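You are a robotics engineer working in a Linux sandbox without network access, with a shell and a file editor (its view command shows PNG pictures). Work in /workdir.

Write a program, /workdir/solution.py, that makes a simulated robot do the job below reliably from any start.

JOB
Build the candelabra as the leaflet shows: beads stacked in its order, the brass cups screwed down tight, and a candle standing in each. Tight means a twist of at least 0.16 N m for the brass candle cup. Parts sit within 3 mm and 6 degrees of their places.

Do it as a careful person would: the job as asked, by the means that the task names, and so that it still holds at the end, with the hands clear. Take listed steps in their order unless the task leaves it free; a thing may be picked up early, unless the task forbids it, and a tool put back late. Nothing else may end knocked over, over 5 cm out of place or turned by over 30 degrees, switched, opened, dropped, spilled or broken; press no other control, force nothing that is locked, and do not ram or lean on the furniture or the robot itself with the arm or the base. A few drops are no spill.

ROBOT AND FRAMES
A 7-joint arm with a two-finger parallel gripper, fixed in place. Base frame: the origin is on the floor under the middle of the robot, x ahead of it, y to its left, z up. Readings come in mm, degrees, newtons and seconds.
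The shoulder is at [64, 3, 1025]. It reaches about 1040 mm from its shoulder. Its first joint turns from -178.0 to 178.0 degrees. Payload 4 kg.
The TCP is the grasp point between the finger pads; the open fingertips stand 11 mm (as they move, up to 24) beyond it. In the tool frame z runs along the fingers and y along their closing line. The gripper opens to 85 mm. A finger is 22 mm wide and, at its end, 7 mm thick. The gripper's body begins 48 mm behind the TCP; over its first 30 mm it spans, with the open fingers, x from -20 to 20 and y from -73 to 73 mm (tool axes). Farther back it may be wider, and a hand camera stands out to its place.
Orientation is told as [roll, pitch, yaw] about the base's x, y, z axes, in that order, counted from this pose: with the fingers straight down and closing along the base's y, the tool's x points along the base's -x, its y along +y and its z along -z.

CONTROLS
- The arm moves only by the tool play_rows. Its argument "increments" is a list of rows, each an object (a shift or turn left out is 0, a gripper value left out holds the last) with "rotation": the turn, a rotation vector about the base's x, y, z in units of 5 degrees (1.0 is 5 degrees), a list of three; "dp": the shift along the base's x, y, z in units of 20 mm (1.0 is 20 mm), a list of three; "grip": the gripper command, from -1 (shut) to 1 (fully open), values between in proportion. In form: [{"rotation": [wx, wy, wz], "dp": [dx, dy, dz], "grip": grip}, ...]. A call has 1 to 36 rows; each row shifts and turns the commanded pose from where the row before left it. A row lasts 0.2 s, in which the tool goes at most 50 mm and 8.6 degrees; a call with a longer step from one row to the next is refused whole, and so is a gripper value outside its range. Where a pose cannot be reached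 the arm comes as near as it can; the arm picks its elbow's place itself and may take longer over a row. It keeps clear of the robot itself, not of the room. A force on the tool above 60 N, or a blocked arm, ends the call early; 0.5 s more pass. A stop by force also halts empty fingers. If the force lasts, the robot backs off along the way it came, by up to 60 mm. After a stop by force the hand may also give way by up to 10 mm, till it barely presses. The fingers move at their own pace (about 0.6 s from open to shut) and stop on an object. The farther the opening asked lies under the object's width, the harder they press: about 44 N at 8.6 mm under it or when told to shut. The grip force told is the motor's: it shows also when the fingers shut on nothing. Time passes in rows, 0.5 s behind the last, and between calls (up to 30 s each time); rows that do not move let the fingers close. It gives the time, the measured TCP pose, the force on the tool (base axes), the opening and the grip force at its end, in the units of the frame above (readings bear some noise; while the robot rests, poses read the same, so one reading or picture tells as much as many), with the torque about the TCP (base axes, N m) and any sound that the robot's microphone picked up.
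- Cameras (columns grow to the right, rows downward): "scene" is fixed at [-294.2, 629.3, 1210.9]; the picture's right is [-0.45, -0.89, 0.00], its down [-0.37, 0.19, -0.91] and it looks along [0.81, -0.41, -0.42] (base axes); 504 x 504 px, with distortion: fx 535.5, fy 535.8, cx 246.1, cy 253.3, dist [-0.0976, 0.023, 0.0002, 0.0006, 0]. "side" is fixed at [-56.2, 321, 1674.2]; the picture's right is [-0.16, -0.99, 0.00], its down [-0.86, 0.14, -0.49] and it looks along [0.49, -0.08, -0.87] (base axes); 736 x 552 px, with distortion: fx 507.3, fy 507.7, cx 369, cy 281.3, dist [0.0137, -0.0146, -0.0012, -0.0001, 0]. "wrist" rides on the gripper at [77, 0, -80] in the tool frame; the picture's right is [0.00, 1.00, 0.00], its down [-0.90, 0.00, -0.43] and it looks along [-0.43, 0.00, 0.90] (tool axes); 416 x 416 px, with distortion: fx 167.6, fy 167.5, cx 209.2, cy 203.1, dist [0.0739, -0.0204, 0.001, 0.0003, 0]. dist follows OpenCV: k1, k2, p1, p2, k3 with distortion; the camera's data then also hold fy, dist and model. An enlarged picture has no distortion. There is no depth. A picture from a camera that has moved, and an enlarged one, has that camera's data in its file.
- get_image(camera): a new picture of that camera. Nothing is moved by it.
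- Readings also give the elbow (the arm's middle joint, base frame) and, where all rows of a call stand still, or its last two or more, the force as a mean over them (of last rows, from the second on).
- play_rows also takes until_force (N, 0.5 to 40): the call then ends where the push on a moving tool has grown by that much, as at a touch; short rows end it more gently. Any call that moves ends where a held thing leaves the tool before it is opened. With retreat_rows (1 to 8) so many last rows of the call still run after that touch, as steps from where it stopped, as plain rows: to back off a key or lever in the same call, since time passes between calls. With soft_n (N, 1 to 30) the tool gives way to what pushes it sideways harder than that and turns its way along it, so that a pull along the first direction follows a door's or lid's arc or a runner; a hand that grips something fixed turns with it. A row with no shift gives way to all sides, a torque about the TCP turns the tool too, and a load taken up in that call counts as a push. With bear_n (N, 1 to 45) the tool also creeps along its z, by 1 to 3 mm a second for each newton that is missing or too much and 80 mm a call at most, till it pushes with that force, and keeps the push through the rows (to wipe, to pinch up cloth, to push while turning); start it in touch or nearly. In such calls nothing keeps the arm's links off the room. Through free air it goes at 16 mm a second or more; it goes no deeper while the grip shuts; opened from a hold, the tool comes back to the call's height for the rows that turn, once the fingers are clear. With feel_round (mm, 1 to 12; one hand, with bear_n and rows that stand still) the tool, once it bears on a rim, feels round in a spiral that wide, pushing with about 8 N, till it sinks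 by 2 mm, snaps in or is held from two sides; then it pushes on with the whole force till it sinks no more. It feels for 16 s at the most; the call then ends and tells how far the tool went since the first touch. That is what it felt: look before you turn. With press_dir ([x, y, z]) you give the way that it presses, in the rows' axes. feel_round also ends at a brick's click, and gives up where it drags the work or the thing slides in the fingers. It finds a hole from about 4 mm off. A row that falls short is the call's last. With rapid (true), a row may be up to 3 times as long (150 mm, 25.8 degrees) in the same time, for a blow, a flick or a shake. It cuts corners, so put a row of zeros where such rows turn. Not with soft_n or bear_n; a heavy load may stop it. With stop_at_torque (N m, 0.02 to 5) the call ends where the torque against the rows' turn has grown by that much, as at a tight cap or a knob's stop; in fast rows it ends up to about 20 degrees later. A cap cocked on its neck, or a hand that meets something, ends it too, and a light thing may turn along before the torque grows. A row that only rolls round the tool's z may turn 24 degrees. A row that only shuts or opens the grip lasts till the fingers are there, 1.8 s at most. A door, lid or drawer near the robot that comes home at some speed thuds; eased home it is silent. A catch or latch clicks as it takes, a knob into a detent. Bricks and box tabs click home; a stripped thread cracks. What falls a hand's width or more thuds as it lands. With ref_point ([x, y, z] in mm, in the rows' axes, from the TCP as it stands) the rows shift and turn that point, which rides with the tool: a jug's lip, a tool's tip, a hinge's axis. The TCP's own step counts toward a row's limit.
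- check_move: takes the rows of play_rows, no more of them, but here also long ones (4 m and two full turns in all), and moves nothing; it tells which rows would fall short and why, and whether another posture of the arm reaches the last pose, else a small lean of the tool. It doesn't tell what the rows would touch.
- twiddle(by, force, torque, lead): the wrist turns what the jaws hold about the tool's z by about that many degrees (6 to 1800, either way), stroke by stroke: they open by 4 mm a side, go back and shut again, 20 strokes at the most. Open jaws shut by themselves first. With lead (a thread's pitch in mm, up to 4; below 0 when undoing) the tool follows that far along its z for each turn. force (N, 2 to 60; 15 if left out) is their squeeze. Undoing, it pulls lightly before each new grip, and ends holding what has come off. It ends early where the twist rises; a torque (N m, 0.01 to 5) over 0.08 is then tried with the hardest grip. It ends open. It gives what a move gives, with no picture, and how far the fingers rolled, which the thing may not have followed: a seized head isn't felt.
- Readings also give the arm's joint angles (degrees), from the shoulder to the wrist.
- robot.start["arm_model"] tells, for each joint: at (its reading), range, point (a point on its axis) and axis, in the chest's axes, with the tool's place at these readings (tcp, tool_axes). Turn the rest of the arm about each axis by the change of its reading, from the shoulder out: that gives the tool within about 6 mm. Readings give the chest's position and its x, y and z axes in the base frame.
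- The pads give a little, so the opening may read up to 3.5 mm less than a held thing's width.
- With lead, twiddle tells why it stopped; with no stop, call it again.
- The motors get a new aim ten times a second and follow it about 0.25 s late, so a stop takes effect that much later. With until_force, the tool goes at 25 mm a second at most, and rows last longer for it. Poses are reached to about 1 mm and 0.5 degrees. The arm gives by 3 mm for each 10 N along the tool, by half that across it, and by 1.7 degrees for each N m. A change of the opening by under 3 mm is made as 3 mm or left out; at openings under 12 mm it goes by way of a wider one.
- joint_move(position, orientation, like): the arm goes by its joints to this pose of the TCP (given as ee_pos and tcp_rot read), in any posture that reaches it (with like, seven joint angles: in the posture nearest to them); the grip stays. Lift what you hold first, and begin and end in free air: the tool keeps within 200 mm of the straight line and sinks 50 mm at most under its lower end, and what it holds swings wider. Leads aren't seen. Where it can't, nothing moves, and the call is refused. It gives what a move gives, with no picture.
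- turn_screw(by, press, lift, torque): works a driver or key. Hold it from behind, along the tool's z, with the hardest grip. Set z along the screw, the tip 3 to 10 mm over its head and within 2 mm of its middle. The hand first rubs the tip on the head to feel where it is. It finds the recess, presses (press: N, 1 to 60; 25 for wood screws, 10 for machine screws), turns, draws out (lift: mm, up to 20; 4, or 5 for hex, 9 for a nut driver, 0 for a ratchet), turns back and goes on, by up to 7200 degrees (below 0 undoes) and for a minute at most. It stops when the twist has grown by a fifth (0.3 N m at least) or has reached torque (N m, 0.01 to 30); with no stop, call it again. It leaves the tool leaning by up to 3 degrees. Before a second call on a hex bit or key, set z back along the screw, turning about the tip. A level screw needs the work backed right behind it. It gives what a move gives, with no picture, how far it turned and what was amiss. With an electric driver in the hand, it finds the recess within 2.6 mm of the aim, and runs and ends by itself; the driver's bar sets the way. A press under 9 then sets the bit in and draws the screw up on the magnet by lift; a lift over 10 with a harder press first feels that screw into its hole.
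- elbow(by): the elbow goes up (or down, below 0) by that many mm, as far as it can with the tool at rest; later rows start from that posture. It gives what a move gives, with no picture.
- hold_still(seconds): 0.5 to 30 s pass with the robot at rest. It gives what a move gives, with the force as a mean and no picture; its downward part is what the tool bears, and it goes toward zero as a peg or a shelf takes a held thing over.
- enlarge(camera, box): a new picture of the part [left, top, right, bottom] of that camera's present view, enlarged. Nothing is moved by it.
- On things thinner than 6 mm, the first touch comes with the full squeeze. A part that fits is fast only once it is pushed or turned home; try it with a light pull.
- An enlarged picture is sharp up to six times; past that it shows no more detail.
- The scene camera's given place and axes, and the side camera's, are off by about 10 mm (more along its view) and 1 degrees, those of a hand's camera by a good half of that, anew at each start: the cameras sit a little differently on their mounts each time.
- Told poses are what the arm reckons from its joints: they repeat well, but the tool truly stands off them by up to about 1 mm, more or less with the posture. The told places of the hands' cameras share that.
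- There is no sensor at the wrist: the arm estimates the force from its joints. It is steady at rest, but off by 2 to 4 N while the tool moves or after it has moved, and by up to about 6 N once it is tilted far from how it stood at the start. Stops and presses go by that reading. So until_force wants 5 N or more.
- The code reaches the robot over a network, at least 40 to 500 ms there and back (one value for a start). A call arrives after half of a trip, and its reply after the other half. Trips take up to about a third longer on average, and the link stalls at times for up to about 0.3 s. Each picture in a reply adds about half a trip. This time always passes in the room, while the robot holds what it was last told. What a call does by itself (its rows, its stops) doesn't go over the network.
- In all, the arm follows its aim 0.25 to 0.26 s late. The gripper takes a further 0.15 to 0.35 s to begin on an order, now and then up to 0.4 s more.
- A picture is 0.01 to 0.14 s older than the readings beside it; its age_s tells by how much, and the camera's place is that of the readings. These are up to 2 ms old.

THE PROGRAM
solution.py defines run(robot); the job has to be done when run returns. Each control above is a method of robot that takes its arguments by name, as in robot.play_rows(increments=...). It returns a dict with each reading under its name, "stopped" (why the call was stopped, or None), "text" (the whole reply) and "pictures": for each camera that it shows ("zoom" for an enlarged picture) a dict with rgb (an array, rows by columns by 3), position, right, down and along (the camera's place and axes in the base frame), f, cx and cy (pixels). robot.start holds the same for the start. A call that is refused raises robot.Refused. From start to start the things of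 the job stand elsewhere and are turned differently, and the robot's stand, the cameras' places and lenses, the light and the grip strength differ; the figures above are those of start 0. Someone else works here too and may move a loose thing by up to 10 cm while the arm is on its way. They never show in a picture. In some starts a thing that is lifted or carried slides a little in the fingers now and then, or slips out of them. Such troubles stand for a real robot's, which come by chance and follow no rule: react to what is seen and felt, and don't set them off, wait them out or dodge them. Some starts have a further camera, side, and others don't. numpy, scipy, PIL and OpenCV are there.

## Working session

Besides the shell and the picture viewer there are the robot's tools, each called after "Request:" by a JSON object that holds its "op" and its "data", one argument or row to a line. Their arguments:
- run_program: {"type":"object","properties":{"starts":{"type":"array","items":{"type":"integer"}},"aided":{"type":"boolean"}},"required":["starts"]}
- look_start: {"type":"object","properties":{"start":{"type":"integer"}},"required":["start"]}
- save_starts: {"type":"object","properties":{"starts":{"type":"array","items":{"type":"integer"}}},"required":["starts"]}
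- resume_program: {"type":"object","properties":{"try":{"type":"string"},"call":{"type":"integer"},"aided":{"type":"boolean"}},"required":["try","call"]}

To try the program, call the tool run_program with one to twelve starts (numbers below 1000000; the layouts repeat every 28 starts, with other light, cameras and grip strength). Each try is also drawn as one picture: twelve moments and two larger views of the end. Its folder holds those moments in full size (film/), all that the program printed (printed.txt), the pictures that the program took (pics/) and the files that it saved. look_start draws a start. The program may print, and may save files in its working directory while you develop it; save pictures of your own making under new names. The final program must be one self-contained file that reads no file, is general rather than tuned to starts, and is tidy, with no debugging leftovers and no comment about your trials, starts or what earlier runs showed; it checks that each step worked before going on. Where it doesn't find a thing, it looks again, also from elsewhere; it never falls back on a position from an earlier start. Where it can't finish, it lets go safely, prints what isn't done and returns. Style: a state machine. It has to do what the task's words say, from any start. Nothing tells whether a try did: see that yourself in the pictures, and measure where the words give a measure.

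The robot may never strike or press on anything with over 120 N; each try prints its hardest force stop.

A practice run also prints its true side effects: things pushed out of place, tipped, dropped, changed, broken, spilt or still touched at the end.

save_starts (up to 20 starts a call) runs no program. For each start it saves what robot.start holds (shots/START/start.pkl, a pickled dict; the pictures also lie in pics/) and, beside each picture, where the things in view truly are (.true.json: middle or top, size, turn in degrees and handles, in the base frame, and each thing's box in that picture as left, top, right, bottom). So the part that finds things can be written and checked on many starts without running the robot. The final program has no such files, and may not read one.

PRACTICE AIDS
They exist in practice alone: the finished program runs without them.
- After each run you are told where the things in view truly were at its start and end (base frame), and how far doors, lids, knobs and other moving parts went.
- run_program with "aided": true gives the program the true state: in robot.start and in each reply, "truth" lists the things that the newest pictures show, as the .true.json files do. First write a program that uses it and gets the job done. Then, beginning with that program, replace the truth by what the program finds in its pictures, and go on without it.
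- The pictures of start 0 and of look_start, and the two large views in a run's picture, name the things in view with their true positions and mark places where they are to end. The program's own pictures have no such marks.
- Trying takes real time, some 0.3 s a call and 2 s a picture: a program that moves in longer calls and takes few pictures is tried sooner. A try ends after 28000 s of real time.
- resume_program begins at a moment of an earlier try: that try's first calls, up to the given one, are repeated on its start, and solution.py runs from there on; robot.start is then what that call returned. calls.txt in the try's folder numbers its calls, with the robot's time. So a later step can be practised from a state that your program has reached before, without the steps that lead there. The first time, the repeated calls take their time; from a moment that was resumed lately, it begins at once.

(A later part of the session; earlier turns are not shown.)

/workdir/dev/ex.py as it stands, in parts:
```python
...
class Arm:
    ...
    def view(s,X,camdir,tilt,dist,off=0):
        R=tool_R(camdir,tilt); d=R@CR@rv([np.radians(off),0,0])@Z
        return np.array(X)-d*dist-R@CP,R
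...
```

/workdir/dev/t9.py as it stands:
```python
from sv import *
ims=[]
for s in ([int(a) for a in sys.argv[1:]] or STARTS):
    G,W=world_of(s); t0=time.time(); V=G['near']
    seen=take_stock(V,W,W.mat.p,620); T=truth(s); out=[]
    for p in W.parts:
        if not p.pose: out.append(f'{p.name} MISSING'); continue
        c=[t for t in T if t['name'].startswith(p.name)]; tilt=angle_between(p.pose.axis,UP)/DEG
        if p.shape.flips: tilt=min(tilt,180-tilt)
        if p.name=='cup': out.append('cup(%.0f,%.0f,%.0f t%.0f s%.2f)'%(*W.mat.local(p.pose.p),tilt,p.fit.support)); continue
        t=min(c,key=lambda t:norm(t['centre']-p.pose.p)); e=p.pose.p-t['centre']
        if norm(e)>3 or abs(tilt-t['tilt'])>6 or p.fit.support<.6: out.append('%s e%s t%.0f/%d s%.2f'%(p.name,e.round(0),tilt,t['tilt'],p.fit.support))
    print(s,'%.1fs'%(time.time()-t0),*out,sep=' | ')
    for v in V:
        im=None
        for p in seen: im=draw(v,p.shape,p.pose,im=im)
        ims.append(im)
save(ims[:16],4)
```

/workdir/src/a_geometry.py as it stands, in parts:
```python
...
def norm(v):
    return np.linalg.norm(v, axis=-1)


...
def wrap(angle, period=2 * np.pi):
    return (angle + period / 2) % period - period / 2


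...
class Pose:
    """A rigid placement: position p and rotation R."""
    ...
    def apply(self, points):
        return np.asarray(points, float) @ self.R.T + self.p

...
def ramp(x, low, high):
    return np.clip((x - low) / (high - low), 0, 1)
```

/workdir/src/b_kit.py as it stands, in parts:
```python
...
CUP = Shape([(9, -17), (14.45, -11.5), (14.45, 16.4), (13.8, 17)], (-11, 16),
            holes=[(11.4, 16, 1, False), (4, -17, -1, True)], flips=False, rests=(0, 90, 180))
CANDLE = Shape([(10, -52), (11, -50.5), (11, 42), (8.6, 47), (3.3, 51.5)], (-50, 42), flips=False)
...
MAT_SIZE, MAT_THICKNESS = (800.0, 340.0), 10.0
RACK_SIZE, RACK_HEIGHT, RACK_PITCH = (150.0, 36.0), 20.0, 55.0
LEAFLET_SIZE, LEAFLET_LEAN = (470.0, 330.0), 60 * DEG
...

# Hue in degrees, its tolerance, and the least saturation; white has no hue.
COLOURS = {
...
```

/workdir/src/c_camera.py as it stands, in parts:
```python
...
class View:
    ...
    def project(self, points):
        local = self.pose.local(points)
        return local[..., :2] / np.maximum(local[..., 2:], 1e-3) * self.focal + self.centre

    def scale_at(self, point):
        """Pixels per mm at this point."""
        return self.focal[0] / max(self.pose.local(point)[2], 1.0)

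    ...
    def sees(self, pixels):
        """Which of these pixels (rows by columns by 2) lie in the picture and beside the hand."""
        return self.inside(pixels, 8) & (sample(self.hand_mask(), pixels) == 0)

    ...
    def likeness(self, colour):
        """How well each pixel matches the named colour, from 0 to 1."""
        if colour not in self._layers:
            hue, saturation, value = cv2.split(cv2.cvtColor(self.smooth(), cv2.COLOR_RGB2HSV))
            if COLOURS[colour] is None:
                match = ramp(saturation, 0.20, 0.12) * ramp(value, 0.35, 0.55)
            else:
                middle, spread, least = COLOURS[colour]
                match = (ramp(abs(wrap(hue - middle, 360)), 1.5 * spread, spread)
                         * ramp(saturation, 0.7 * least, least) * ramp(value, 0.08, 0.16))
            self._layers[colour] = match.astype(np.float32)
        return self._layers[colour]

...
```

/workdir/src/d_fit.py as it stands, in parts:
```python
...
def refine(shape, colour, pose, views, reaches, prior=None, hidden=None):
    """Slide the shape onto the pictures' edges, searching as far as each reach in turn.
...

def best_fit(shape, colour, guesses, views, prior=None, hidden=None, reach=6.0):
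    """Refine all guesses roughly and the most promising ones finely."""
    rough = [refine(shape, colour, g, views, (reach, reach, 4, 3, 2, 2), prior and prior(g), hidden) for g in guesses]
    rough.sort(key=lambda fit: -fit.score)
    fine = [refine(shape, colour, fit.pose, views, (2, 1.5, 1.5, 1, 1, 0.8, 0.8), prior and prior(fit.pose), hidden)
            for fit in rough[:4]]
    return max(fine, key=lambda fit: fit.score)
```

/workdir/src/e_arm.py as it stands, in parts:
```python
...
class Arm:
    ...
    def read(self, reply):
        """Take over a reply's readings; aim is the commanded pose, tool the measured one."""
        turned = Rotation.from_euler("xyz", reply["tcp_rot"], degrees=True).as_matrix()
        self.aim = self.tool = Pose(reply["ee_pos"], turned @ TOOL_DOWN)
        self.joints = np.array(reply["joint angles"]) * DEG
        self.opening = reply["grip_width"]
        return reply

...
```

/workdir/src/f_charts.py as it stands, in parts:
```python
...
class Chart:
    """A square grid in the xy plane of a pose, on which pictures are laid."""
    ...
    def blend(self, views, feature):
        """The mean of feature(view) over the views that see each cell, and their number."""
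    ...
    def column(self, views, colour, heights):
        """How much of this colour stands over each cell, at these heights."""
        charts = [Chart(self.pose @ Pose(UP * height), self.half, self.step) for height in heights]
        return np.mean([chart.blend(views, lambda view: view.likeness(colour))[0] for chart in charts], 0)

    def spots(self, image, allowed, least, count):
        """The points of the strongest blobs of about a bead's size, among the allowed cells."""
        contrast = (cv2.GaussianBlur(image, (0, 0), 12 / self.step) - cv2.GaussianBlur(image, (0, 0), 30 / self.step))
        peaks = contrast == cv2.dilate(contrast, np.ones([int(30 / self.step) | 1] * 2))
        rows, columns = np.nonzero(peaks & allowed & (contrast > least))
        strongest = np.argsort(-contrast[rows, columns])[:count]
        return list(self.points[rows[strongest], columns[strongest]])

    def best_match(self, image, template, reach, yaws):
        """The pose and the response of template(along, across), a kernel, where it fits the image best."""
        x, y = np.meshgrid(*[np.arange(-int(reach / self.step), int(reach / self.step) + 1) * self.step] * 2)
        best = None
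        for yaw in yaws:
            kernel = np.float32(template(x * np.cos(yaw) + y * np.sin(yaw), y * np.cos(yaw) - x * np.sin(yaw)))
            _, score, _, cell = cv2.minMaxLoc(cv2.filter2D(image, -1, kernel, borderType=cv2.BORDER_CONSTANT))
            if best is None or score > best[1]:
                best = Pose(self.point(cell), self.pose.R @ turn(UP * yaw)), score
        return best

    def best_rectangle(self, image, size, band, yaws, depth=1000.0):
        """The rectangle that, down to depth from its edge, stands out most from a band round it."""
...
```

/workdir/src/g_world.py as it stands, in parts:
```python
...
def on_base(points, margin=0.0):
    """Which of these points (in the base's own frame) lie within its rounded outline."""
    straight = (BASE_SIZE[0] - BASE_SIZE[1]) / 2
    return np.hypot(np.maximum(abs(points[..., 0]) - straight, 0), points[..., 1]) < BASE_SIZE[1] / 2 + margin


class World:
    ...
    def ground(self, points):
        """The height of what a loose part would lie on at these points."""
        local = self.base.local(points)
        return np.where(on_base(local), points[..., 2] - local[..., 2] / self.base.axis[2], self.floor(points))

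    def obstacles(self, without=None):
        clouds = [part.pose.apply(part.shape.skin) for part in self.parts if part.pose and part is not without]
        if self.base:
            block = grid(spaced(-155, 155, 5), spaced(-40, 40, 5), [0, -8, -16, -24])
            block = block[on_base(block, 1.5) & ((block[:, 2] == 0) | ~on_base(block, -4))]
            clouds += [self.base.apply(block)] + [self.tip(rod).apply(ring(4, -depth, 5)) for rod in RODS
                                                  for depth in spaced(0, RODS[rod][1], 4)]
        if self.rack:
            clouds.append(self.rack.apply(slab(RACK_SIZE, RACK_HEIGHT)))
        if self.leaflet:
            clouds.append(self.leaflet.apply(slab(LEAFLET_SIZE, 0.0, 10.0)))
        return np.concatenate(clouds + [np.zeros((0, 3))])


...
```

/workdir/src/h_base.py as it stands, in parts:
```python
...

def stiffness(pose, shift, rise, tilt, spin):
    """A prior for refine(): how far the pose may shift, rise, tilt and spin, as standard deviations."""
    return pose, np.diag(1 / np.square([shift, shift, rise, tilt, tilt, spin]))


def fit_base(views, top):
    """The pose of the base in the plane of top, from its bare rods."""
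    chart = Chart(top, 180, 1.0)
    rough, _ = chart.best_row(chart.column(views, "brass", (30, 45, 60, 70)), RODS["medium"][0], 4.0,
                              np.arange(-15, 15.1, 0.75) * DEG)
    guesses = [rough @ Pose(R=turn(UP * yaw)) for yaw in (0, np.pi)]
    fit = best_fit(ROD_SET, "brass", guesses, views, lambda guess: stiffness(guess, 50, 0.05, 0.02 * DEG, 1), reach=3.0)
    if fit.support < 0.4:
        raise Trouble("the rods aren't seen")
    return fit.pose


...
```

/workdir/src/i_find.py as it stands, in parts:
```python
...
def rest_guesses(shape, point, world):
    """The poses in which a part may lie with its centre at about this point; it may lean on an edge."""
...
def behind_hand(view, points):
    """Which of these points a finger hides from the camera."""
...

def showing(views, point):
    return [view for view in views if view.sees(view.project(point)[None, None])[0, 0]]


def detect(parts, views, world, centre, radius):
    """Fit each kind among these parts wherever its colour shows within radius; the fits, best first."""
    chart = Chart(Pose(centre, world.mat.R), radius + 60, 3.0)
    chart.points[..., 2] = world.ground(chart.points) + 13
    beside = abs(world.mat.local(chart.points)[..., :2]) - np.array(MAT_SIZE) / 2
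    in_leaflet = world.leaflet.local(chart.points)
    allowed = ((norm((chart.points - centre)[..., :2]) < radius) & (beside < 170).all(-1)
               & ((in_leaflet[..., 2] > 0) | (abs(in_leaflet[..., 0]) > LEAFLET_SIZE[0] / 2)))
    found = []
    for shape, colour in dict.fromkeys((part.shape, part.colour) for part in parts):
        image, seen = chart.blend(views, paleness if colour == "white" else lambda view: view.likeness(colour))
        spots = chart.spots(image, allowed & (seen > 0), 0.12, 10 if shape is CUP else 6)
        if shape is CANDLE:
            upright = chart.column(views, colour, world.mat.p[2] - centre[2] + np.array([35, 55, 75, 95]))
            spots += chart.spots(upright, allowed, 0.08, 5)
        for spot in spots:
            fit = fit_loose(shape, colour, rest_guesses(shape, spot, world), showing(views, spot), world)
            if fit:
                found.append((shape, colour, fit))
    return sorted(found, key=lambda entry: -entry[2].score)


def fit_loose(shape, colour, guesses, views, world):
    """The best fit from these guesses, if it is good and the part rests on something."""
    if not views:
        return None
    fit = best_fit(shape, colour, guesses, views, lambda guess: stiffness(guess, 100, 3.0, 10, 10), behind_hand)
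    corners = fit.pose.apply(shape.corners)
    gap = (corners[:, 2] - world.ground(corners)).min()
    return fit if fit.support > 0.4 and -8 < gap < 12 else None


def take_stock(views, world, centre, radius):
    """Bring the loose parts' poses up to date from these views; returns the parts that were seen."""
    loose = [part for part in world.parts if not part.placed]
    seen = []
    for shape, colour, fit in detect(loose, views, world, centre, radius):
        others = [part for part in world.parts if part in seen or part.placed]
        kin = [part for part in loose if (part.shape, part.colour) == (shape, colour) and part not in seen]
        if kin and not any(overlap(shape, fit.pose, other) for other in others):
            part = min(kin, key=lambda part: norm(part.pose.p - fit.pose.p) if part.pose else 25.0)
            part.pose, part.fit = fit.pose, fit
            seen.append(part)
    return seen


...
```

```bash
cd /workdir; python - <<'E'
p='src/b_kit.py'; s=open(p).read()
old=s[s.index('# Hue in degrees'):]
s=s.replace(old,'''# Hue in degrees, its tolerance, the least and the most saturation; white has no hue.
COLOURS = {
    "red": (358, 9, 0.42, 1), "orange": (22, 9, 0.45, 1), "brass": (39, 13, 0.36, 1), "yellow": (49, 9, 0.40, 1),
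    "green": (128, 22, 0.25, 1), "teal": (178, 17, 0.28, 1), "blue": (222, 14, 0.36, 1),
    "purple": (270, 17, 0.25, 1), "pink": (335, 13, 0.20, 1),
    "wax": (46, 15, 0.095, 0.195), "wood": (38, 14, 0.10, 0.36), "white": None,
}
''').replace("(150.0, 36.0), 20.0, 55.0","(162.0, 42.0), 20.0, 55.0")
open(p,'w').write(s)
p='src/c_camera.py'; s=open(p).read()
s=s.replace('''middle, spread, least = COLOURS[colour]
                match = (ramp(abs(wrap(hue - middle, 360)), 1.5 * spread, spread)
                         * ramp(saturation, 0.7 * least, least) * ramp(value, 0.08, 0.16))''','''middle, spread, least, most = COLOURS[colour]
                match = (ramp(abs(wrap(hue - middle, 360)), 1.5 * spread, spread) * ramp(value, 0.08, 0.16)
                         * ramp(saturation, 0.7 * least, least) * ramp(saturation, 1.2 * most, most))''')
open(p,'w').write(s)
p='src/d_fit.py'; s=open(p).read()
old=s[s.index('def best_fit('):]
s=s.replace(old,'''def best_fit(shape, colour, guesses, views, prior, hidden=None, reach=6.0):
    """Refine all guesses roughly and the most promising ones finely; prior(guess) gives each one's prior."""
    rough = [(refine(shape, colour, guess, views, (reach, reach, 4, 3, 2, 2), prior(guess), hidden), guess)
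             for guess in guesses]
    rough.sort(key=lambda pair: -pair[0].score)
    fine = [refine(shape, colour, fit.pose, views, (2, 1.5, 1.5, 1, 1, 0.8, 0.8), prior(guess), hidden)
            for fit, guess in rough[:4]]
    return max(fine, key=lambda fit: fit.score)


def stiffness(pose, shift, rise, tilt, spin):
    """A prior for refine(): how far the pose may shift, rise, tilt and spin, as standard deviations."""
    return pose, np.diag(1 / np.square([shift, shift, rise, tilt, tilt, spin]))
''')
open(p,'w').write(s)
p='src/h_base.py'; s=open(p).read()
old=s[s.index('def stiffness('):s.index('def fit_base(')]
s=s.replace(old,'')
open(p,'w').write(s)
p='src/f_charts.py'; s=open(p).read()
old=s[s.index('    def spots('):s.index('    def best_match(')]
s=s.replace(old,'''    def spots(self, image, radius, allowed, least, count):
        """The points of the strongest blobs of about this radius, among the allowed cells."""
        sharp, blurred = (cv2.GaussianBlur(image, (0, 0), k * radius / self.step) for k in (0.7, 1.8))
        contrast = sharp - blurred
        peaks = contrast == cv2.dilate(contrast, np.ones([int(30 / self.step) | 1] * 2))
        rows, columns = np.nonzero(peaks & allowed & (contrast > least))
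        strongest = np.argsort(-contrast[rows, columns])[:count]
        return list(self.points[rows[strongest], columns[strongest]])

''')
open(p,'w').write(s)
p='src/i_find.py'; s=open(p).read()
old=s[s.index('def showing('):s.index('def take_stock(')]
s=s.replace(old,'''def showing(views, point):
    """The views that show this point about as sharply as the best of them."""
    views = [view for view in views if view.sees(view.project(point)[None, None])[0, 0]]
    sharpest = max((view.scale_at(point) for view in views), default=0)
    return [view for view in views if view.scale_at(point) > 0.62 * sharpest]


def find_rack(views, world, centre, radius):
    """The candle rack's pose, if the views show the whole of it within radius of centre."""
    chart = Chart(Pose([*centre[:2], world.mat.p[2] + RACK_HEIGHT], world.mat.R), radius + 100, 2.0)
    image = chart.blend(views, lambda view: view.likeness("wood"))[0]
    rough, contrast = chart.best_rectangle(image, RACK_SIZE, 12, np.arange(0, 180, 6) * DEG)
    if contrast < 0.5:
        return None
    chart = Chart(rough, 130, 1.0)
    image = chart.blend(showing(views, rough.p), lambda view: view.likeness("wood"))[0]
    rack, contrast = chart.best_rectangle(image, RACK_SIZE, 6, np.arange(-4, 4.1, 0.5) * DEG, 6)
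    return rack if contrast > 0.55 else None


def clues(shape, colour, views, world, centre, radius):
    """For each place within radius where the part's colour shows, the poses in which it might be there."""
    chart = Chart(Pose(centre, world.mat.R), radius + 60, 3.0)
    chart.points[..., 2] = world.ground(chart.points) + (20 if colour == "white" else 13)
    beside = abs(world.mat.local(chart.points)[..., :2]) - np.array(MAT_SIZE) / 2
    in_leaflet = world.leaflet.local(chart.points)
    image, seen = chart.blend(views, paleness if colour == "white" else lambda view: view.likeness(colour))
    allowed = ((norm((chart.points - centre)[..., :2]) < radius) & (beside < 170).all(-1) & (seen > 0)
               & ((in_leaflet[..., 2] > 0) | (abs(in_leaflet[..., 0]) > LEAFLET_SIZE[0] / 2)))
    plain = allowed & ~on_base(world.base.local(chart.points), 8)
    spots = chart.spots(image, 17, plain, 0.12, 10 if shape is CUP else 5)
    spots += chart.spots(image, 17, allowed & ~plain, 0.25, 2)
    if colour == "white":
        spots += chart.spots(image, 5, plain, 0.25, 5)
    if shape is CANDLE:
        upright = chart.column(views, colour, world.mat.p[2] - centre[2] + np.array([35, 55, 75, 95]))
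        spots += chart.spots(upright, 11, plain, 0.2, 4)
    guesses = [rest_guesses(shape, spot, world) for spot in spots]
    if shape is CANDLE and world.rack:
        guesses += [[hole] for hole in world.rack_places() if norm((hole.p - centre)[:2]) < radius]
    return guesses


def fit_loose(shape, colour, guesses, views, world):
    """The best fit from these guesses, if it is good and the part rests on something."""
    def hidden(view, points):
        return behind_hand(view, points) | world.in_rack(points)

    views = showing(views, guesses[0].p)
    if not views:
        return None
    fit = best_fit(shape, colour, guesses, views, lambda guess: stiffness(guess, 100, 1.0, 1, 10), hidden)
    corners = fit.pose.apply(shape.corners)
    return fit if fit.support > 0.4 and -8 < (corners[:, 2] - world.ground(corners)).min() < 12 else None


''')
s=s.replace('''    seen = []
    for shape, colour, fit in detect(loose, views, world, centre, radius):
''','''    world.rack = find_rack(views, world, centre, radius) or world.rack
    found = [(shape, colour, fit_loose(shape, colour, guesses, views, world))
             for shape, colour in dict.fromkeys((part.shape, part.colour) for part in loose)
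             for guesses in clues(shape, colour, views, world, centre, radius)]
    seen = []
    for shape, colour, fit in sorted((entry for entry in found if entry[2]), key=lambda entry: -entry[2].score):
''')
open(p,'w').write(s)
p='src/g_world.py'; s=open(p).read()
s=s.replace('''    def obstacles(''','''    def rack_places(self):
        return [self.rack @ Pose([k * RACK_PITCH, 0, -RACK_DEPTH - CANDLE.bottom]) for k in (-1, 0, 1)]

    def in_rack(self, points):
        if not self.rack:
            return np.zeros(points.shape[:-1], bool)
        local = self.rack.local(points)
        return (abs(local[..., :2]) < np.array(RACK_SIZE) / 2).all(-1) & (local[..., 2] < 3)

    def obstacles(''')
open(p,'w').write(s)
p='src/b_kit.py'; s=open(p).read()
s=s.replace("RACK_SIZE, RACK_HEIGHT, RACK_PITCH = (162.0, 42.0), 20.0, 55.0","RACK_SIZE, RACK_HEIGHT, RACK_DEPTH, RACK_PITCH = (162.0, 42.0), 20.0, 16.0, 55.0")
open(p,'w').write(s)
p='dev/t9.py'; s=open(p).read()
s=s.replace("V=G['near']\n","V=G['near']+G['full']\n").replace("        t=min(c","        if not c: continue\n        t=min(c").replace("for v in V:","for v in G['near']:").replace("abs(tilt-t['tilt'])>6","abs(tilt-min(t['tilt'],180-t['tilt']))>8").replace("print(s,","print(s,W.mat.local(W.rack.p)[:2],")
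open(p,'w').write(s)
E
cd dev; python t9.py
```

```text
0 | [106. -85.] | 9.4s | cup(97,-34,18 t1 s0.81) | cup(-349,99,17 t15 s0.70) | cup(-44,-199,4 t85 s0.77) | candle e[ 0. -2. -4.] t1/0 s0.96
1 | [108. -84.] | 8.8s | cup(-259,125,16 t1 s0.91) | cup(111,-32,19 t2 s0.98) | cup(-17,-126,17 t1 s0.86)
2 | [107. -85.] | 9.1s | red cone e[-405.  366.   -1.] t169/0 s0.89 | red disc MISSING | blue disc e[-1. -3. -8.] t22/22 s1.00 | cup(136,-162,17 t2 s0.63) | cup(-352,-35,18 t1 s0.77) | cup(-253,-127,16 t7 s0.67) | candle e[-0.  0. -4.] t1/0 s1.00
3 | [109. -85.] | 9.8s | teal cone e[-1.  0.  7.] t27/26 s0.95 | cup(-168,-76,18 t7 s0.76) | cup(-224,143,17 t1 s0.77) | cup(-138,138,18 t2 s0.78) | candle e[-1. -0. -4.] t1/0 s0.91
4 | [110. -84.] | 9.4s | pink ball e[ 0. -1.  4.] t9/0 s1.00 | yellow cube e[-0. -1.  3.] t2/0 s0.94 | red disc e[1. 0. 3.] t16/17 s0.77 | cup(-275,142,18 t2 s0.70) | cup(311,-36,17 t3 s0.53) | cup(-354,-148,17 t168 s0.44) | candle e[-0.  0. -3.] t3/0 s0.96 | candle e[-1. -0. -3.] t1/0 s0.89
5 | [108. -85.] | 9.5s | red disc e[-2. -2. -6.] t16/17 s0.92 | cup(-78,-11,17 t1 s0.77) | cup(182,-141,17 t2 s0.66) | cup(-141,-106,18 t1 s0.72)
6 | [106. -84.] | 9.0s | cup(-362,-206,4 t87 s1.00) | cup(-290,101,18 t2 s0.80) | cup(-302,-148,17 t2 s0.59)
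7 | [108. -85.] | 9.3s | red cone e[ 55. 562.  -6.] t173/0 s0.96 | red disc e[ -54. -563.   -1.] t18/0 s0.80 | white hexagon e[ 2.  1. -6.] t14/17 s0.98 | cup(13,-144,17 t0 s0.89) | cup(-173,-123,18 t1 s0.69) | cup(-261,-74,14 t7 s0.51) | candle e[-0. -0. -4.] t1/0 s1.00
8 | [107. -86.] | 9.4s | cup(-256,110,16 t2 s0.69) | cup(-153,-150,19 t20 s0.69) | cup(-307,12,17 t1 s0.55)
9 | [106. -84.] | 9.2s | cup(7,-32,17 t2 s0.70) | cup(-303,26,17 t2 s0.54) | cup(174,31,17 t1 s0.48)
10 | [107. -84.] | 9.3s | green cube MISSING | white hexagon e[-2. -1. -1.] t10/0 s1.00 | cup(42,-208,4 t89 s0.92) | cup(-240,108,17 t2 s0.79) | cup(-296,-152,17 t1 s0.65) | candle e[-1.  0. -4.] t0/0 s0.84
11 | [107. -85.] | 9.2s | red cone e[-2. -2. -7.] t22/21 s0.98 | yellow cube e[-0.  0. -6.] t26/24 s0.94 | cup(-63,-26,17 t1 s0.75) | cup(-243,-33,17 t2 s0.79) | cup(-173,-161,17 t7 s0.75) | candle e[-0. -1. -4.] t1/0 s0.97
19 | [107. -86.] | 9.6s | yellow cube e[-2. -2. -2.] t82/90 s0.81 | cup(-54,-205,4 t87 s0.99) | cup(-23,-41,19 t1 s0.79) | cup(101,-165,17 t2 s0.47)
```

```bash
cd /workdir; ls runs; ls runs/013_start7; for r in 012 013 014; do echo == $r; head -c 2600 runs/${r}_start7/printed.txt | cut -c1-260; done
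```

```text
003_start13
004_start0
005_start7
005_start9
006_start7
007_start6
008_start7
009_start7
010_start7
011_start7
012_start7
013_start7
014_start7
015_start0
015_start7
016_start7
017_start0
017_start19
017_start27
017_start5
017_start7
017_start9
018_start19
019_start0
019_start1
019_start10
019_start11
019_start2
019_start3
019_start4
019_start5
019_start6
019_start7
019_start8
019_start9
calls.txt
film
film.png
log.pkl
pics
printed.txt
solution.py
== 012
#1 twiddle t=373.1 p=[651.4, 67.6, 883.2] r=[-0.1, -1.3, 58.8] F=[-0.4, 0.4, -0.2] M=[0.09, -0.04, 0.05] w=44.4 g=0.1 {'stopped': 'the twist at the wrist rose to the torque asked for', 'mean force': [-0.3, 0.43, -0.23], 'fingers rolled': 1.0, 'strokes': 2} {'b
#2 twiddle t=390.2 p=[651.6, 67.7, 883.1] r=[0.7, -1.0, 29.1] F=[-1.1, -0.1, 0.7] M=[-0.08, -0.1, -0.01] w=43.7 g=0.1 {'mean force': [-1.2, 0.06, 0.56], 'fingers rolled': 90.0, 'strokes': 2} {'by': 90, 'lead': 1.25, 'torque': 0.45}
#3 twiddle t=404.7 p=[651.8, 68.9, 883.4] r=[0.5, -0.4, -0.5] F=[-0.8, 0.0, -0.1] M=[0.06, -0.09, -0.04] w=44.4 g=0.1 {'mean force': [-0.59, -0.39, -0.06], 'fingers rolled': 90.0, 'strokes': 2} {'by': 90, 'lead': 1.25, 'torque': 0.8}
cup bottom -6.71179240088486 0.5810982049220073 tool -5.391284542612766
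#5 play_rows t=406.8 p=[651.1, 68.6, 1000.2] r=[0.4, -0.4, -0.5] F=[-0.1, 0.5, -1.1] M=[-0.03, -0.05, 0.03] w=44.4 g=0.1 {} {}
#6 play_rows t=407.8 p=[651.4, 68.8, 1000.4] r=[0.5, -0.4, -0.5] F=[0.0, 0.7, -1.0] M=[-0.08, -0.04, 0.07] w=44.4 g=0.1 {} {}
#7 play_rows t=410.6 p=[557.1, -85.9, 980.1] r=[5.6, 7.9, -57.8] F=[0.0, 0.2, -0.2] M=[0.01, -0.06, 0.05] w=85.1 g=0.1 {'out of reach, approached as far as the arm can': 'row 10 (row 10: joint 6, 7 at its end (1 is at the shoulder); short by 18.0 mm and 7.0 de
#8 play_rows t=411.6 p=[554.6, -87.5, 980.7] r=[5.6, 7.9, -58.4] F=[-0.4, 1.3, 0.1] M=[-0.11, -0.11, 0.07] w=85.1 g=0.1 {'out of reach, approached as far as the arm can': 'row 1 (row 1: joint 6, 7 at its end (1 is at the shoulder); short by 17.0 mm and 6.0 deg
#10 play_rows t=413.1 p=[554.7, -87.4, 980.6] r=[5.6, 7.9, -58.4] F=[-0.4, 1.3, 0.1] M=[-0.11, -0.11, 0.07] w=85.1 g=0.2 {'mean force': [-0.41, 1.31, 0.1]} {}
#11 play_rows t=414.1 p=[553.6, -87.7, 980.7] r=[5.6, 7.9, -58.4] F=[0.7, 0.6, -0.9] M=[0.04, 0.02, 0.1] w=85.1 g=0.0 {'out of reach, approached as far as the arm can': 'row 1 (row 1: joint 6, 7 at its end (1 is at the shoulder); short by 1.0 mm and 7.0 degree
#12 play_rows t=415.2 p=[552.9, -88.5, 980.4] r=[5.6, 7.9, -58.9] F=[0.9, 0.8, -0.5] M=[0.09, 0.05, 0.1] w=85.1 g=0.0 {'out of reach, approached as far as the arm can': 'row 1 (row 1: joint 6, 7 at its end (1 is at the shoulder); short by 1.0 mm and 7.0 degree
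#14 play_rows t=416.7 p=[553.0, -88.4, 980.4] r=[5.6, 7.9, -58.9] F=[0.8, 0.7, -0.5] M=[0.09, 0.07, 0.1] w=85.1 g=0.1 {'mean force': [0.85, 0.72, -0.46]} {}
#15 play_rows t=417.9 p=[550.1, -86.2, 979.2] r=[5.3, 7.2, -59.4] F=[-0.3, 0.0, -0.4] M=[0.17, -0.17, 0.07] w=85.1 g
== 013
#1 play_rows t=363.0 p=[651.4, 66.6, 1000.3] r=[-0.3, -1.2, 60.2] F=[-1.1, 0.8, -0.8] M=[-0.02, -0.12, -0.02] w=44.4 g=0.0 {} {}
#2 play_rows t=364.1 p=[651.9, 66.7, 1000.2] r=[-0.2, -1.2, 60.2] F=[-1.1, 1.1, 0.2] M=[-0.13, -0.1, -0.01] w=44.4 g=0.1 {} {}
#3 play_rows t=370.6 p=[491.0, -147.1, 970.0] r=[-0.1, 15.1, -90.0] F=[0.3, -0.1, 0.6] M=[-0.07, -0.03, -0.02] w=85.1 g=0.1 {} {}
#4 play_rows t=371.8 p=[490.8, -146.1, 1023.0] r=[0.0, 15.2, -89.9] F=[-1.0, -0.1, -0.6] M=[0.1, -0.21, -0.08] w=85.1 g=0.0 {} {}
#6 play_rows t=373.3 p=[490.8, -146.3, 1022.5] r=[-0.1, 15.3, -89.9] F=[-0.9, -0.1, -0.8] M=[0.1, -0.21, -0.07] w=85.1 g=0.0 {} {}
#7 play_rows t=376.9 p=[520.7, -86.6, 969.0] r=[0.0, -10.4, 179.9] F=[-1.2, 0.4, 0.8] M=[0.05, -0.22, 0.09] w=85.1 g=0.1 {} {}
#8 play_rows t=377.9 p=[520.4, -86.6, 968.1] r=[-0.1, -10.3, -179.9] F=[-1.5, 0.0, 0.4] M=[0.12, -0.25, 0.1] w=85.1 g=0.0 {} {}
#10 play_rows t=379.4 p=[520.6, -86.5, 969.4] r=[-0.1, -10.3, -179.9] F=[-0.6, -0.3, 0.4] M=[0.15, -0.09, 0.05] w=85.1 g=0.1 {} {}
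#11 play_rows t=383.2 p=[490.4, -15.1, 969.3] r=[0.0, -24.7, -89.6] F=[0.2, -0.2, 0.0] M=[0.17, 0.09, 0.01] w=85.1 g=0.1 {} {}
#12 play_rows t=384.3 p=[490.8, -14.7, 954.7] r=[-0.4, -25.0, -89.6] F=[0.0, -0.1, 0.6] M=[0.3, 0.18, 0.01] w=85.1 g=0.1 {} {}
#14 play_rows t=385.8 p=[490.8, -15.2, 970.0] r=[-0.3, -24.9, -89.7] F=[-1.1, 0.9, -0.3] M=[0.14, 0.02, 0.05] w=85.1 g=0.1 {} {}
#15 play_rows t=389.6 p=[491.4, -86.8, 969.8] r=[-0.1, 0.0, -180.0] F=[-0.4, 0.9, -0.1] M=[-0.08, -0.03, 0.09] w=85.1 g=0.0 {} {}
#16 play_rows t=390.8 p=[490.9, -86.9, 910.2] r=[-0.1, -0.2, -180.0] F=[-0.9, -0.3, 0.8] M=[0.13, -0.13, 0.11] w=85.1 g=0.0 {} {}
candle [491.39 -86.9  809.48] [-0. -0.  1.] 40.05170275287199 0.8500704909518471
#18 play_rows t=393.0 p=[490.9, -86.9, 910.8] r=[0.0, 0.0, -180.0] F=[-0.8, 0.0, 0.8] M=[0.08, -0.1, 0.1] w=38.5 g=0.0 {} {}
#19 play_rows t=396.9 p=[491.2, -86.7, 836.1] r=[0.0, 0.0, -180.0] F=[-0.6, 1.0, 1.3] M=[-0.02, -0.09, 0.13] w=38.5 g=0.0 {} {'until_force': 10}
#20 play_rows t=398.3 p=[491.0, -86.6, 835.9] r=[-0.1, 0.0, -180.0] F=[-0.6, 1.1, 1.4] M=[0.01, -0.08, 0.12] w=21.8 g=21.2 {'mean force': [-0.61, 1.13, 1.42]} {}
#21 play_rows t=399.6 p=[490.8, -87.1, 876.1] r=[0.0, 0.0, -180.0] F=[0.6, 0.2, -1.0] M=[0.03, 0.13, -0.05] w=21.8 g=21.6 {} {}
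held [ 0.    0.46 34.9 ] [ 0. -0. -1.] [ 4.76  0.18 27.75] [ 0.03 -0.01 -1.  ] 36.84110031908189 0.7740292504203746
#23 play_rows t=401.9 p=[490.2, -87.1, 1020.2] r=[-0.1, -0.1, -180.0] F=[-0.7, 1.0, 0.5] M=[-0.06, -0.08, 0.03] w=21.8 g=21.7 {} {}
#24 play_rows t=405.2 p=[652.0, 67.
== 014
#1 play_rows t=203.4 p=[651.5, 67.6, 886.3] r=[-0.2, -0.1, 150.3] F=[-1.5, -0.1, -0.8] M=[0.12, -0.15, 0.1] w=28.5 g=21.8 {} {'stop_at_torque': 0.2}
#2 play_rows t=204.8 p=[651.8, 67.8, 887.0] r=[-0.2, -0.1, 149.8] F=[-1.8, 0.1, 0.8] M=[0.09, -0.24, 0.06] w=40.0 g=0.1 {'mean force': [-1.99, 0.04, 0.71]} {}
cup bottom -3.3558543947281123 0.4083555996008199
#4 play_rows t=208.5 p=[653.4, 70.3, 885.7] r=[0.1, -14.7, -119.9] F=[-0.7, 1.6, -0.5] M=[-0.08, 0.01, 0.05] w=40.0 g=0.1 {} {}
#5 play_rows t=209.9 p=[652.9, 70.0, 885.3] r=[0.0, -14.7, -120.0] F=[-2.0, 2.6, -0.7] M=[-0.12, 0.0, 0.07] w=28.5 g=22.2 {'mean force': [-1.44, 2.2, -0.57]} {}
#6 play_rows t=213.8 p=[652.8, 65.5, 884.9] r=[-0.2, -15.4, 120.1] F=[-1.3, 4.0, -0.7] M=[-0.24, -0.02, 0.01] w=28.5 g=21.9 {} {'stop_at_torque': 0.2}
#7 play_rows t=215.2 p=[653.0, 64.0, 884.9] r=[-0.1, -15.1, 119.9] F=[-0.2, -1.0, 0.9] M=[0.13, -0.13, -0.04] w=40.0 g=0.1 {'mean force': [-0.4, 1.08, -0.06]} {}
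cup bottom -3.0941570313823377 0.6033264360932239
#9 play_rows t=219.5 p=[653.2, 70.6, 886.6] r=[0.0, -14.9, -120.0] F=[-1.3, 1.2, -0.1] M=[0.04, -0.14, 0.06] w=40.0 g=0.1 {} {}
#10 play_rows t=220.5 p=[653.5, 70.5, 885.5] r=[0.0, -14.9, -120.0] F=[-1.4, 1.1, 0.3] M=[0.01, -0.17, 0.07] w=40.0 g=0.0 {} {}
#11 play_rows t=221.9 p=[653.2, 70.7, 885.7] r=[-0.1, -14.9, -120.0] F=[-2.3, 1.3, 0.7] M=[0.06, -0.18, 0.05] w=28.9 g=22.0 {'mean force': [-1.77, 1.17, 0.54]} {}
#12 play_rows t=226.2 p=[653.2, 64.8, 885.4] r=[-0.1, -15.0, 120.1] F=[0.1, 0.9, 0.3] M=[-0.05, 0.13, 0.03] w=28.9 g=22.0 {} {'stop_at_torque': 0.2}
#13 play_rows t=227.6 p=[653.2, 64.8, 885.4] r=[-0.1, -15.0, 120.2] F=[0.5, 1.3, 0.3] M=[-0.05, 0.1, 0.06] w=40.3 g=0.0 {'mean force': [0.34, 1.12, 0.2]} {}
#14 play_rows t=231.4 p=[653.0, 70.3, 885.2] r=[0.4, -14.9, -119.8] F=[-1.1, 0.4, -0.1] M=[0.11, -0.09, 0.05] w=40.3 g=0.1 {} {}
#15 play_rows t=232.4 p=[653.4, 69.8, 885.1] r=[-0.1, -14.8, -119.9] F=[-0.4, 0.5, -0.1] M=[0.11, 0.0, 0.02] w=40.3 g=0.0 {} {}
#16 play_rows t=233.8 p=[653.1, 70.1, 885.0] r=[-0.1, -14.8, -119.9] F=[-0.9, 0.6, 0.0] M=[0.12, 0.08, 0.0] w=28.9 g=21.9 {'mean force': [-0.67, 0.54, 0.01]} {}
#17 play_rows t=238.8 p=[653.0, 65.2, 884.5] r=[0.0, -15.4, 120.1] F=[-2.9, 2.2, 0.6] M=[0.07, -0.14, -0.1] w=28.9 g=21.9 {} {'stop_at_torque': 0.2}
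#18 play_rows t=240.2 p=[653.4, 64.2, 884.8] r=[0.0, -15.4, 120.1] F=[-1.6, 1.3, -0.2] M=[-0.17, -0.25, -0.08] w=40.3 g=0.0 {'mean force': [-2.06, 1.33, 0.11]} {}
#19 play_rows t=244.0 p=[653.4, 70.5, 884.8] r=[-0.1, -14.9, -119.9] F=[-1.1, -0.2, 0.5] M=[0.19, -0.07, 0.1] w=40.3 g=0.0 {} {}
#20 pl
```

```bash
cd /workdir; cat runs/014_start7/solution.py | cut -c1-220; echo ======; sed -n 1,200p runs/010_start7/solution.py | cut -c1-200 | tail -45
```

```text
import sys; sys.path.insert(0,'/workdir/dev')
from rig import *
def run(robot):
    st=pickle.load(open('/workdir/shots/7/start.pkl','rb'))
    R=Spy(robot); cur=robot.start; R.start=st
    A=Arm(R); A.read(cur); A.mount=hmount(np.array([4.73,-2.55,-4.19,0.2,-0.03,0.04])); A.balance=np.array([.97,.98,1.05])
    try: main(A)
    finally: dump()
def main(A):
    rod=np.array([651.6,67.6,856])
    def height():
        v=keep('tw',A.picture(rod,40))
        f2=best_fit(CUP,'brass',[Pose(rod+[0,0,13])],[v],lambda g:(Pose(rod),np.diag([20,20,0,1e6,1e6,0]))); print('cup bottom',f2.pose.p[2]-17-rod[2],f2.support)
    # first stroke coaxial
    lean=-15*DEG; depth=[-2.2]
    def pose(side,lean):
        R=tool_rotation(side,lean); return Pose(rod+[0,0,depth[0]+20]-R[:,2]*(fingertip(29)-11),R)
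    P=[A.aim.nudged(np.r_[0,0,-1.25*k*8/360,0,0,-8*k*DEG]) for k in range(1,16)]
    A.play(P,stop_at_torque=.2); depth[0]-=.4
    A.jaws(40); height()
    for n in range(14):
        A.straight(pose(60*DEG,lean),opening=40)
        A.jaws(0); P=[]
        for k in range(15):
            depth[0]-=1.25*8/360; P.append(pose((60-8*(k+1))*DEG,lean))
        r=A.play(P,stop_at_torque=.2)
        if r:
            height()
            s=azimuth(A.tool.R[:,0])
            for t in (.25,):
                A.jaws(40); A.straight(pose(s+20*DEG,lean)); A.jaws(0)
                A.play([pose(s+(20-k)*DEG,lean) for k in range(1,30)],stop_at_torque=t)
                A.read(A.robot.hold_still(seconds=.5))
            break
        A.jaws(40)
        if n%3==0: height()
        P=[pose((-60+8*(k+1))*DEG,lean) for k in range(15)]; A.play(P)
    A.jaws(40); outside(A,rod,'x')
    A.straight(A.aim.shifted([0,0,50]))
    for th in (.05,.1,.15,.2):
        for sg in (1,-1):
            A.play([A.aim.nudged(np.r_[0,0,0,0,0,sg*k*1*DEG]) for k in range(1,21)],stop_at_torque=th)
======
import sys; sys.path.insert(0,'/workdir/dev')
from rig import *
def run(robot):
    st=pickle.load(open('/workdir/shots/7/start.pkl','rb'))
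    R=Spy(robot); cur=robot.start; R.start=st
    A=Arm(R); A.read(cur); A.mount=hmount(np.array([4.73,-2.55,-4.19,0.2,-0.03,0.04])); A.balance=np.array([.97,.98,1.05])
    try: main(A)
    finally: dump()
def main(A):
    c=np.array([455.3,141.2,766.]); rod=np.array([651.6,67.6,856]); V=[]
    go(A,[*c[:2],950],90)
    g=Pose([*c[:2],749+9+fingertip(29)],tool_rotation(90*DEG))
    A.straight(g.shifted([0,0,30]),opening=46); A.straight(g,step=5,until_force=10)
    A.jaws(0); held=A.tool.inverse()@Pose(c)
    A.straight(A.aim.shifted([0,0,30])); v=keep('cup held',A.picture(A.tool.apply(held.p),35))
    f2=best_fit(CUP,'brass',[v.tool@held],[v]); h2=v.tool.inverse()@f2.pose; print('held',held.p,held.axis,h2.p,h2.axis,f2.score,f2.support)
    A.straight(Pose([*A.tool.p[:2],950],A.tool.R)); go(A,[*rod[:2],950],90)
    z=rod[2]+9+fingertip(29)
    A.straight(Pose([*rod[:2],z+5],tool_rotation(90*DEG))); keep('over',A.picture(rod,40)); outside(A,rod,'over',40)
    A.straight(Pose([*rod[:2],z-9],tool_rotation(90*DEG)),step=1,until_force=6); keep('touch',A.picture(rod,40)); outside(A,rod,'touch',40)
    print('cup bottom - rod top',A.tool.p[2]-z)
    for k in range(4):
        r=A.read(A.robot.twiddle(by=360,lead=1.25,torque=.25)); print(r['text'])
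        v=keep('tw',A.picture(rod,40)); outside(A,rod,'tw',40)
        f2=best_fit(CUP,'brass',[Pose(rod+[0,0,13])],[v],lambda g:(Pose(rod),np.diag([20,20,0,1e6,1e6,0]))); print('cup bottom',f2.pose.p[2]-17-rod[2],f2.support,'tool',A.tool.p[2]-z)
```

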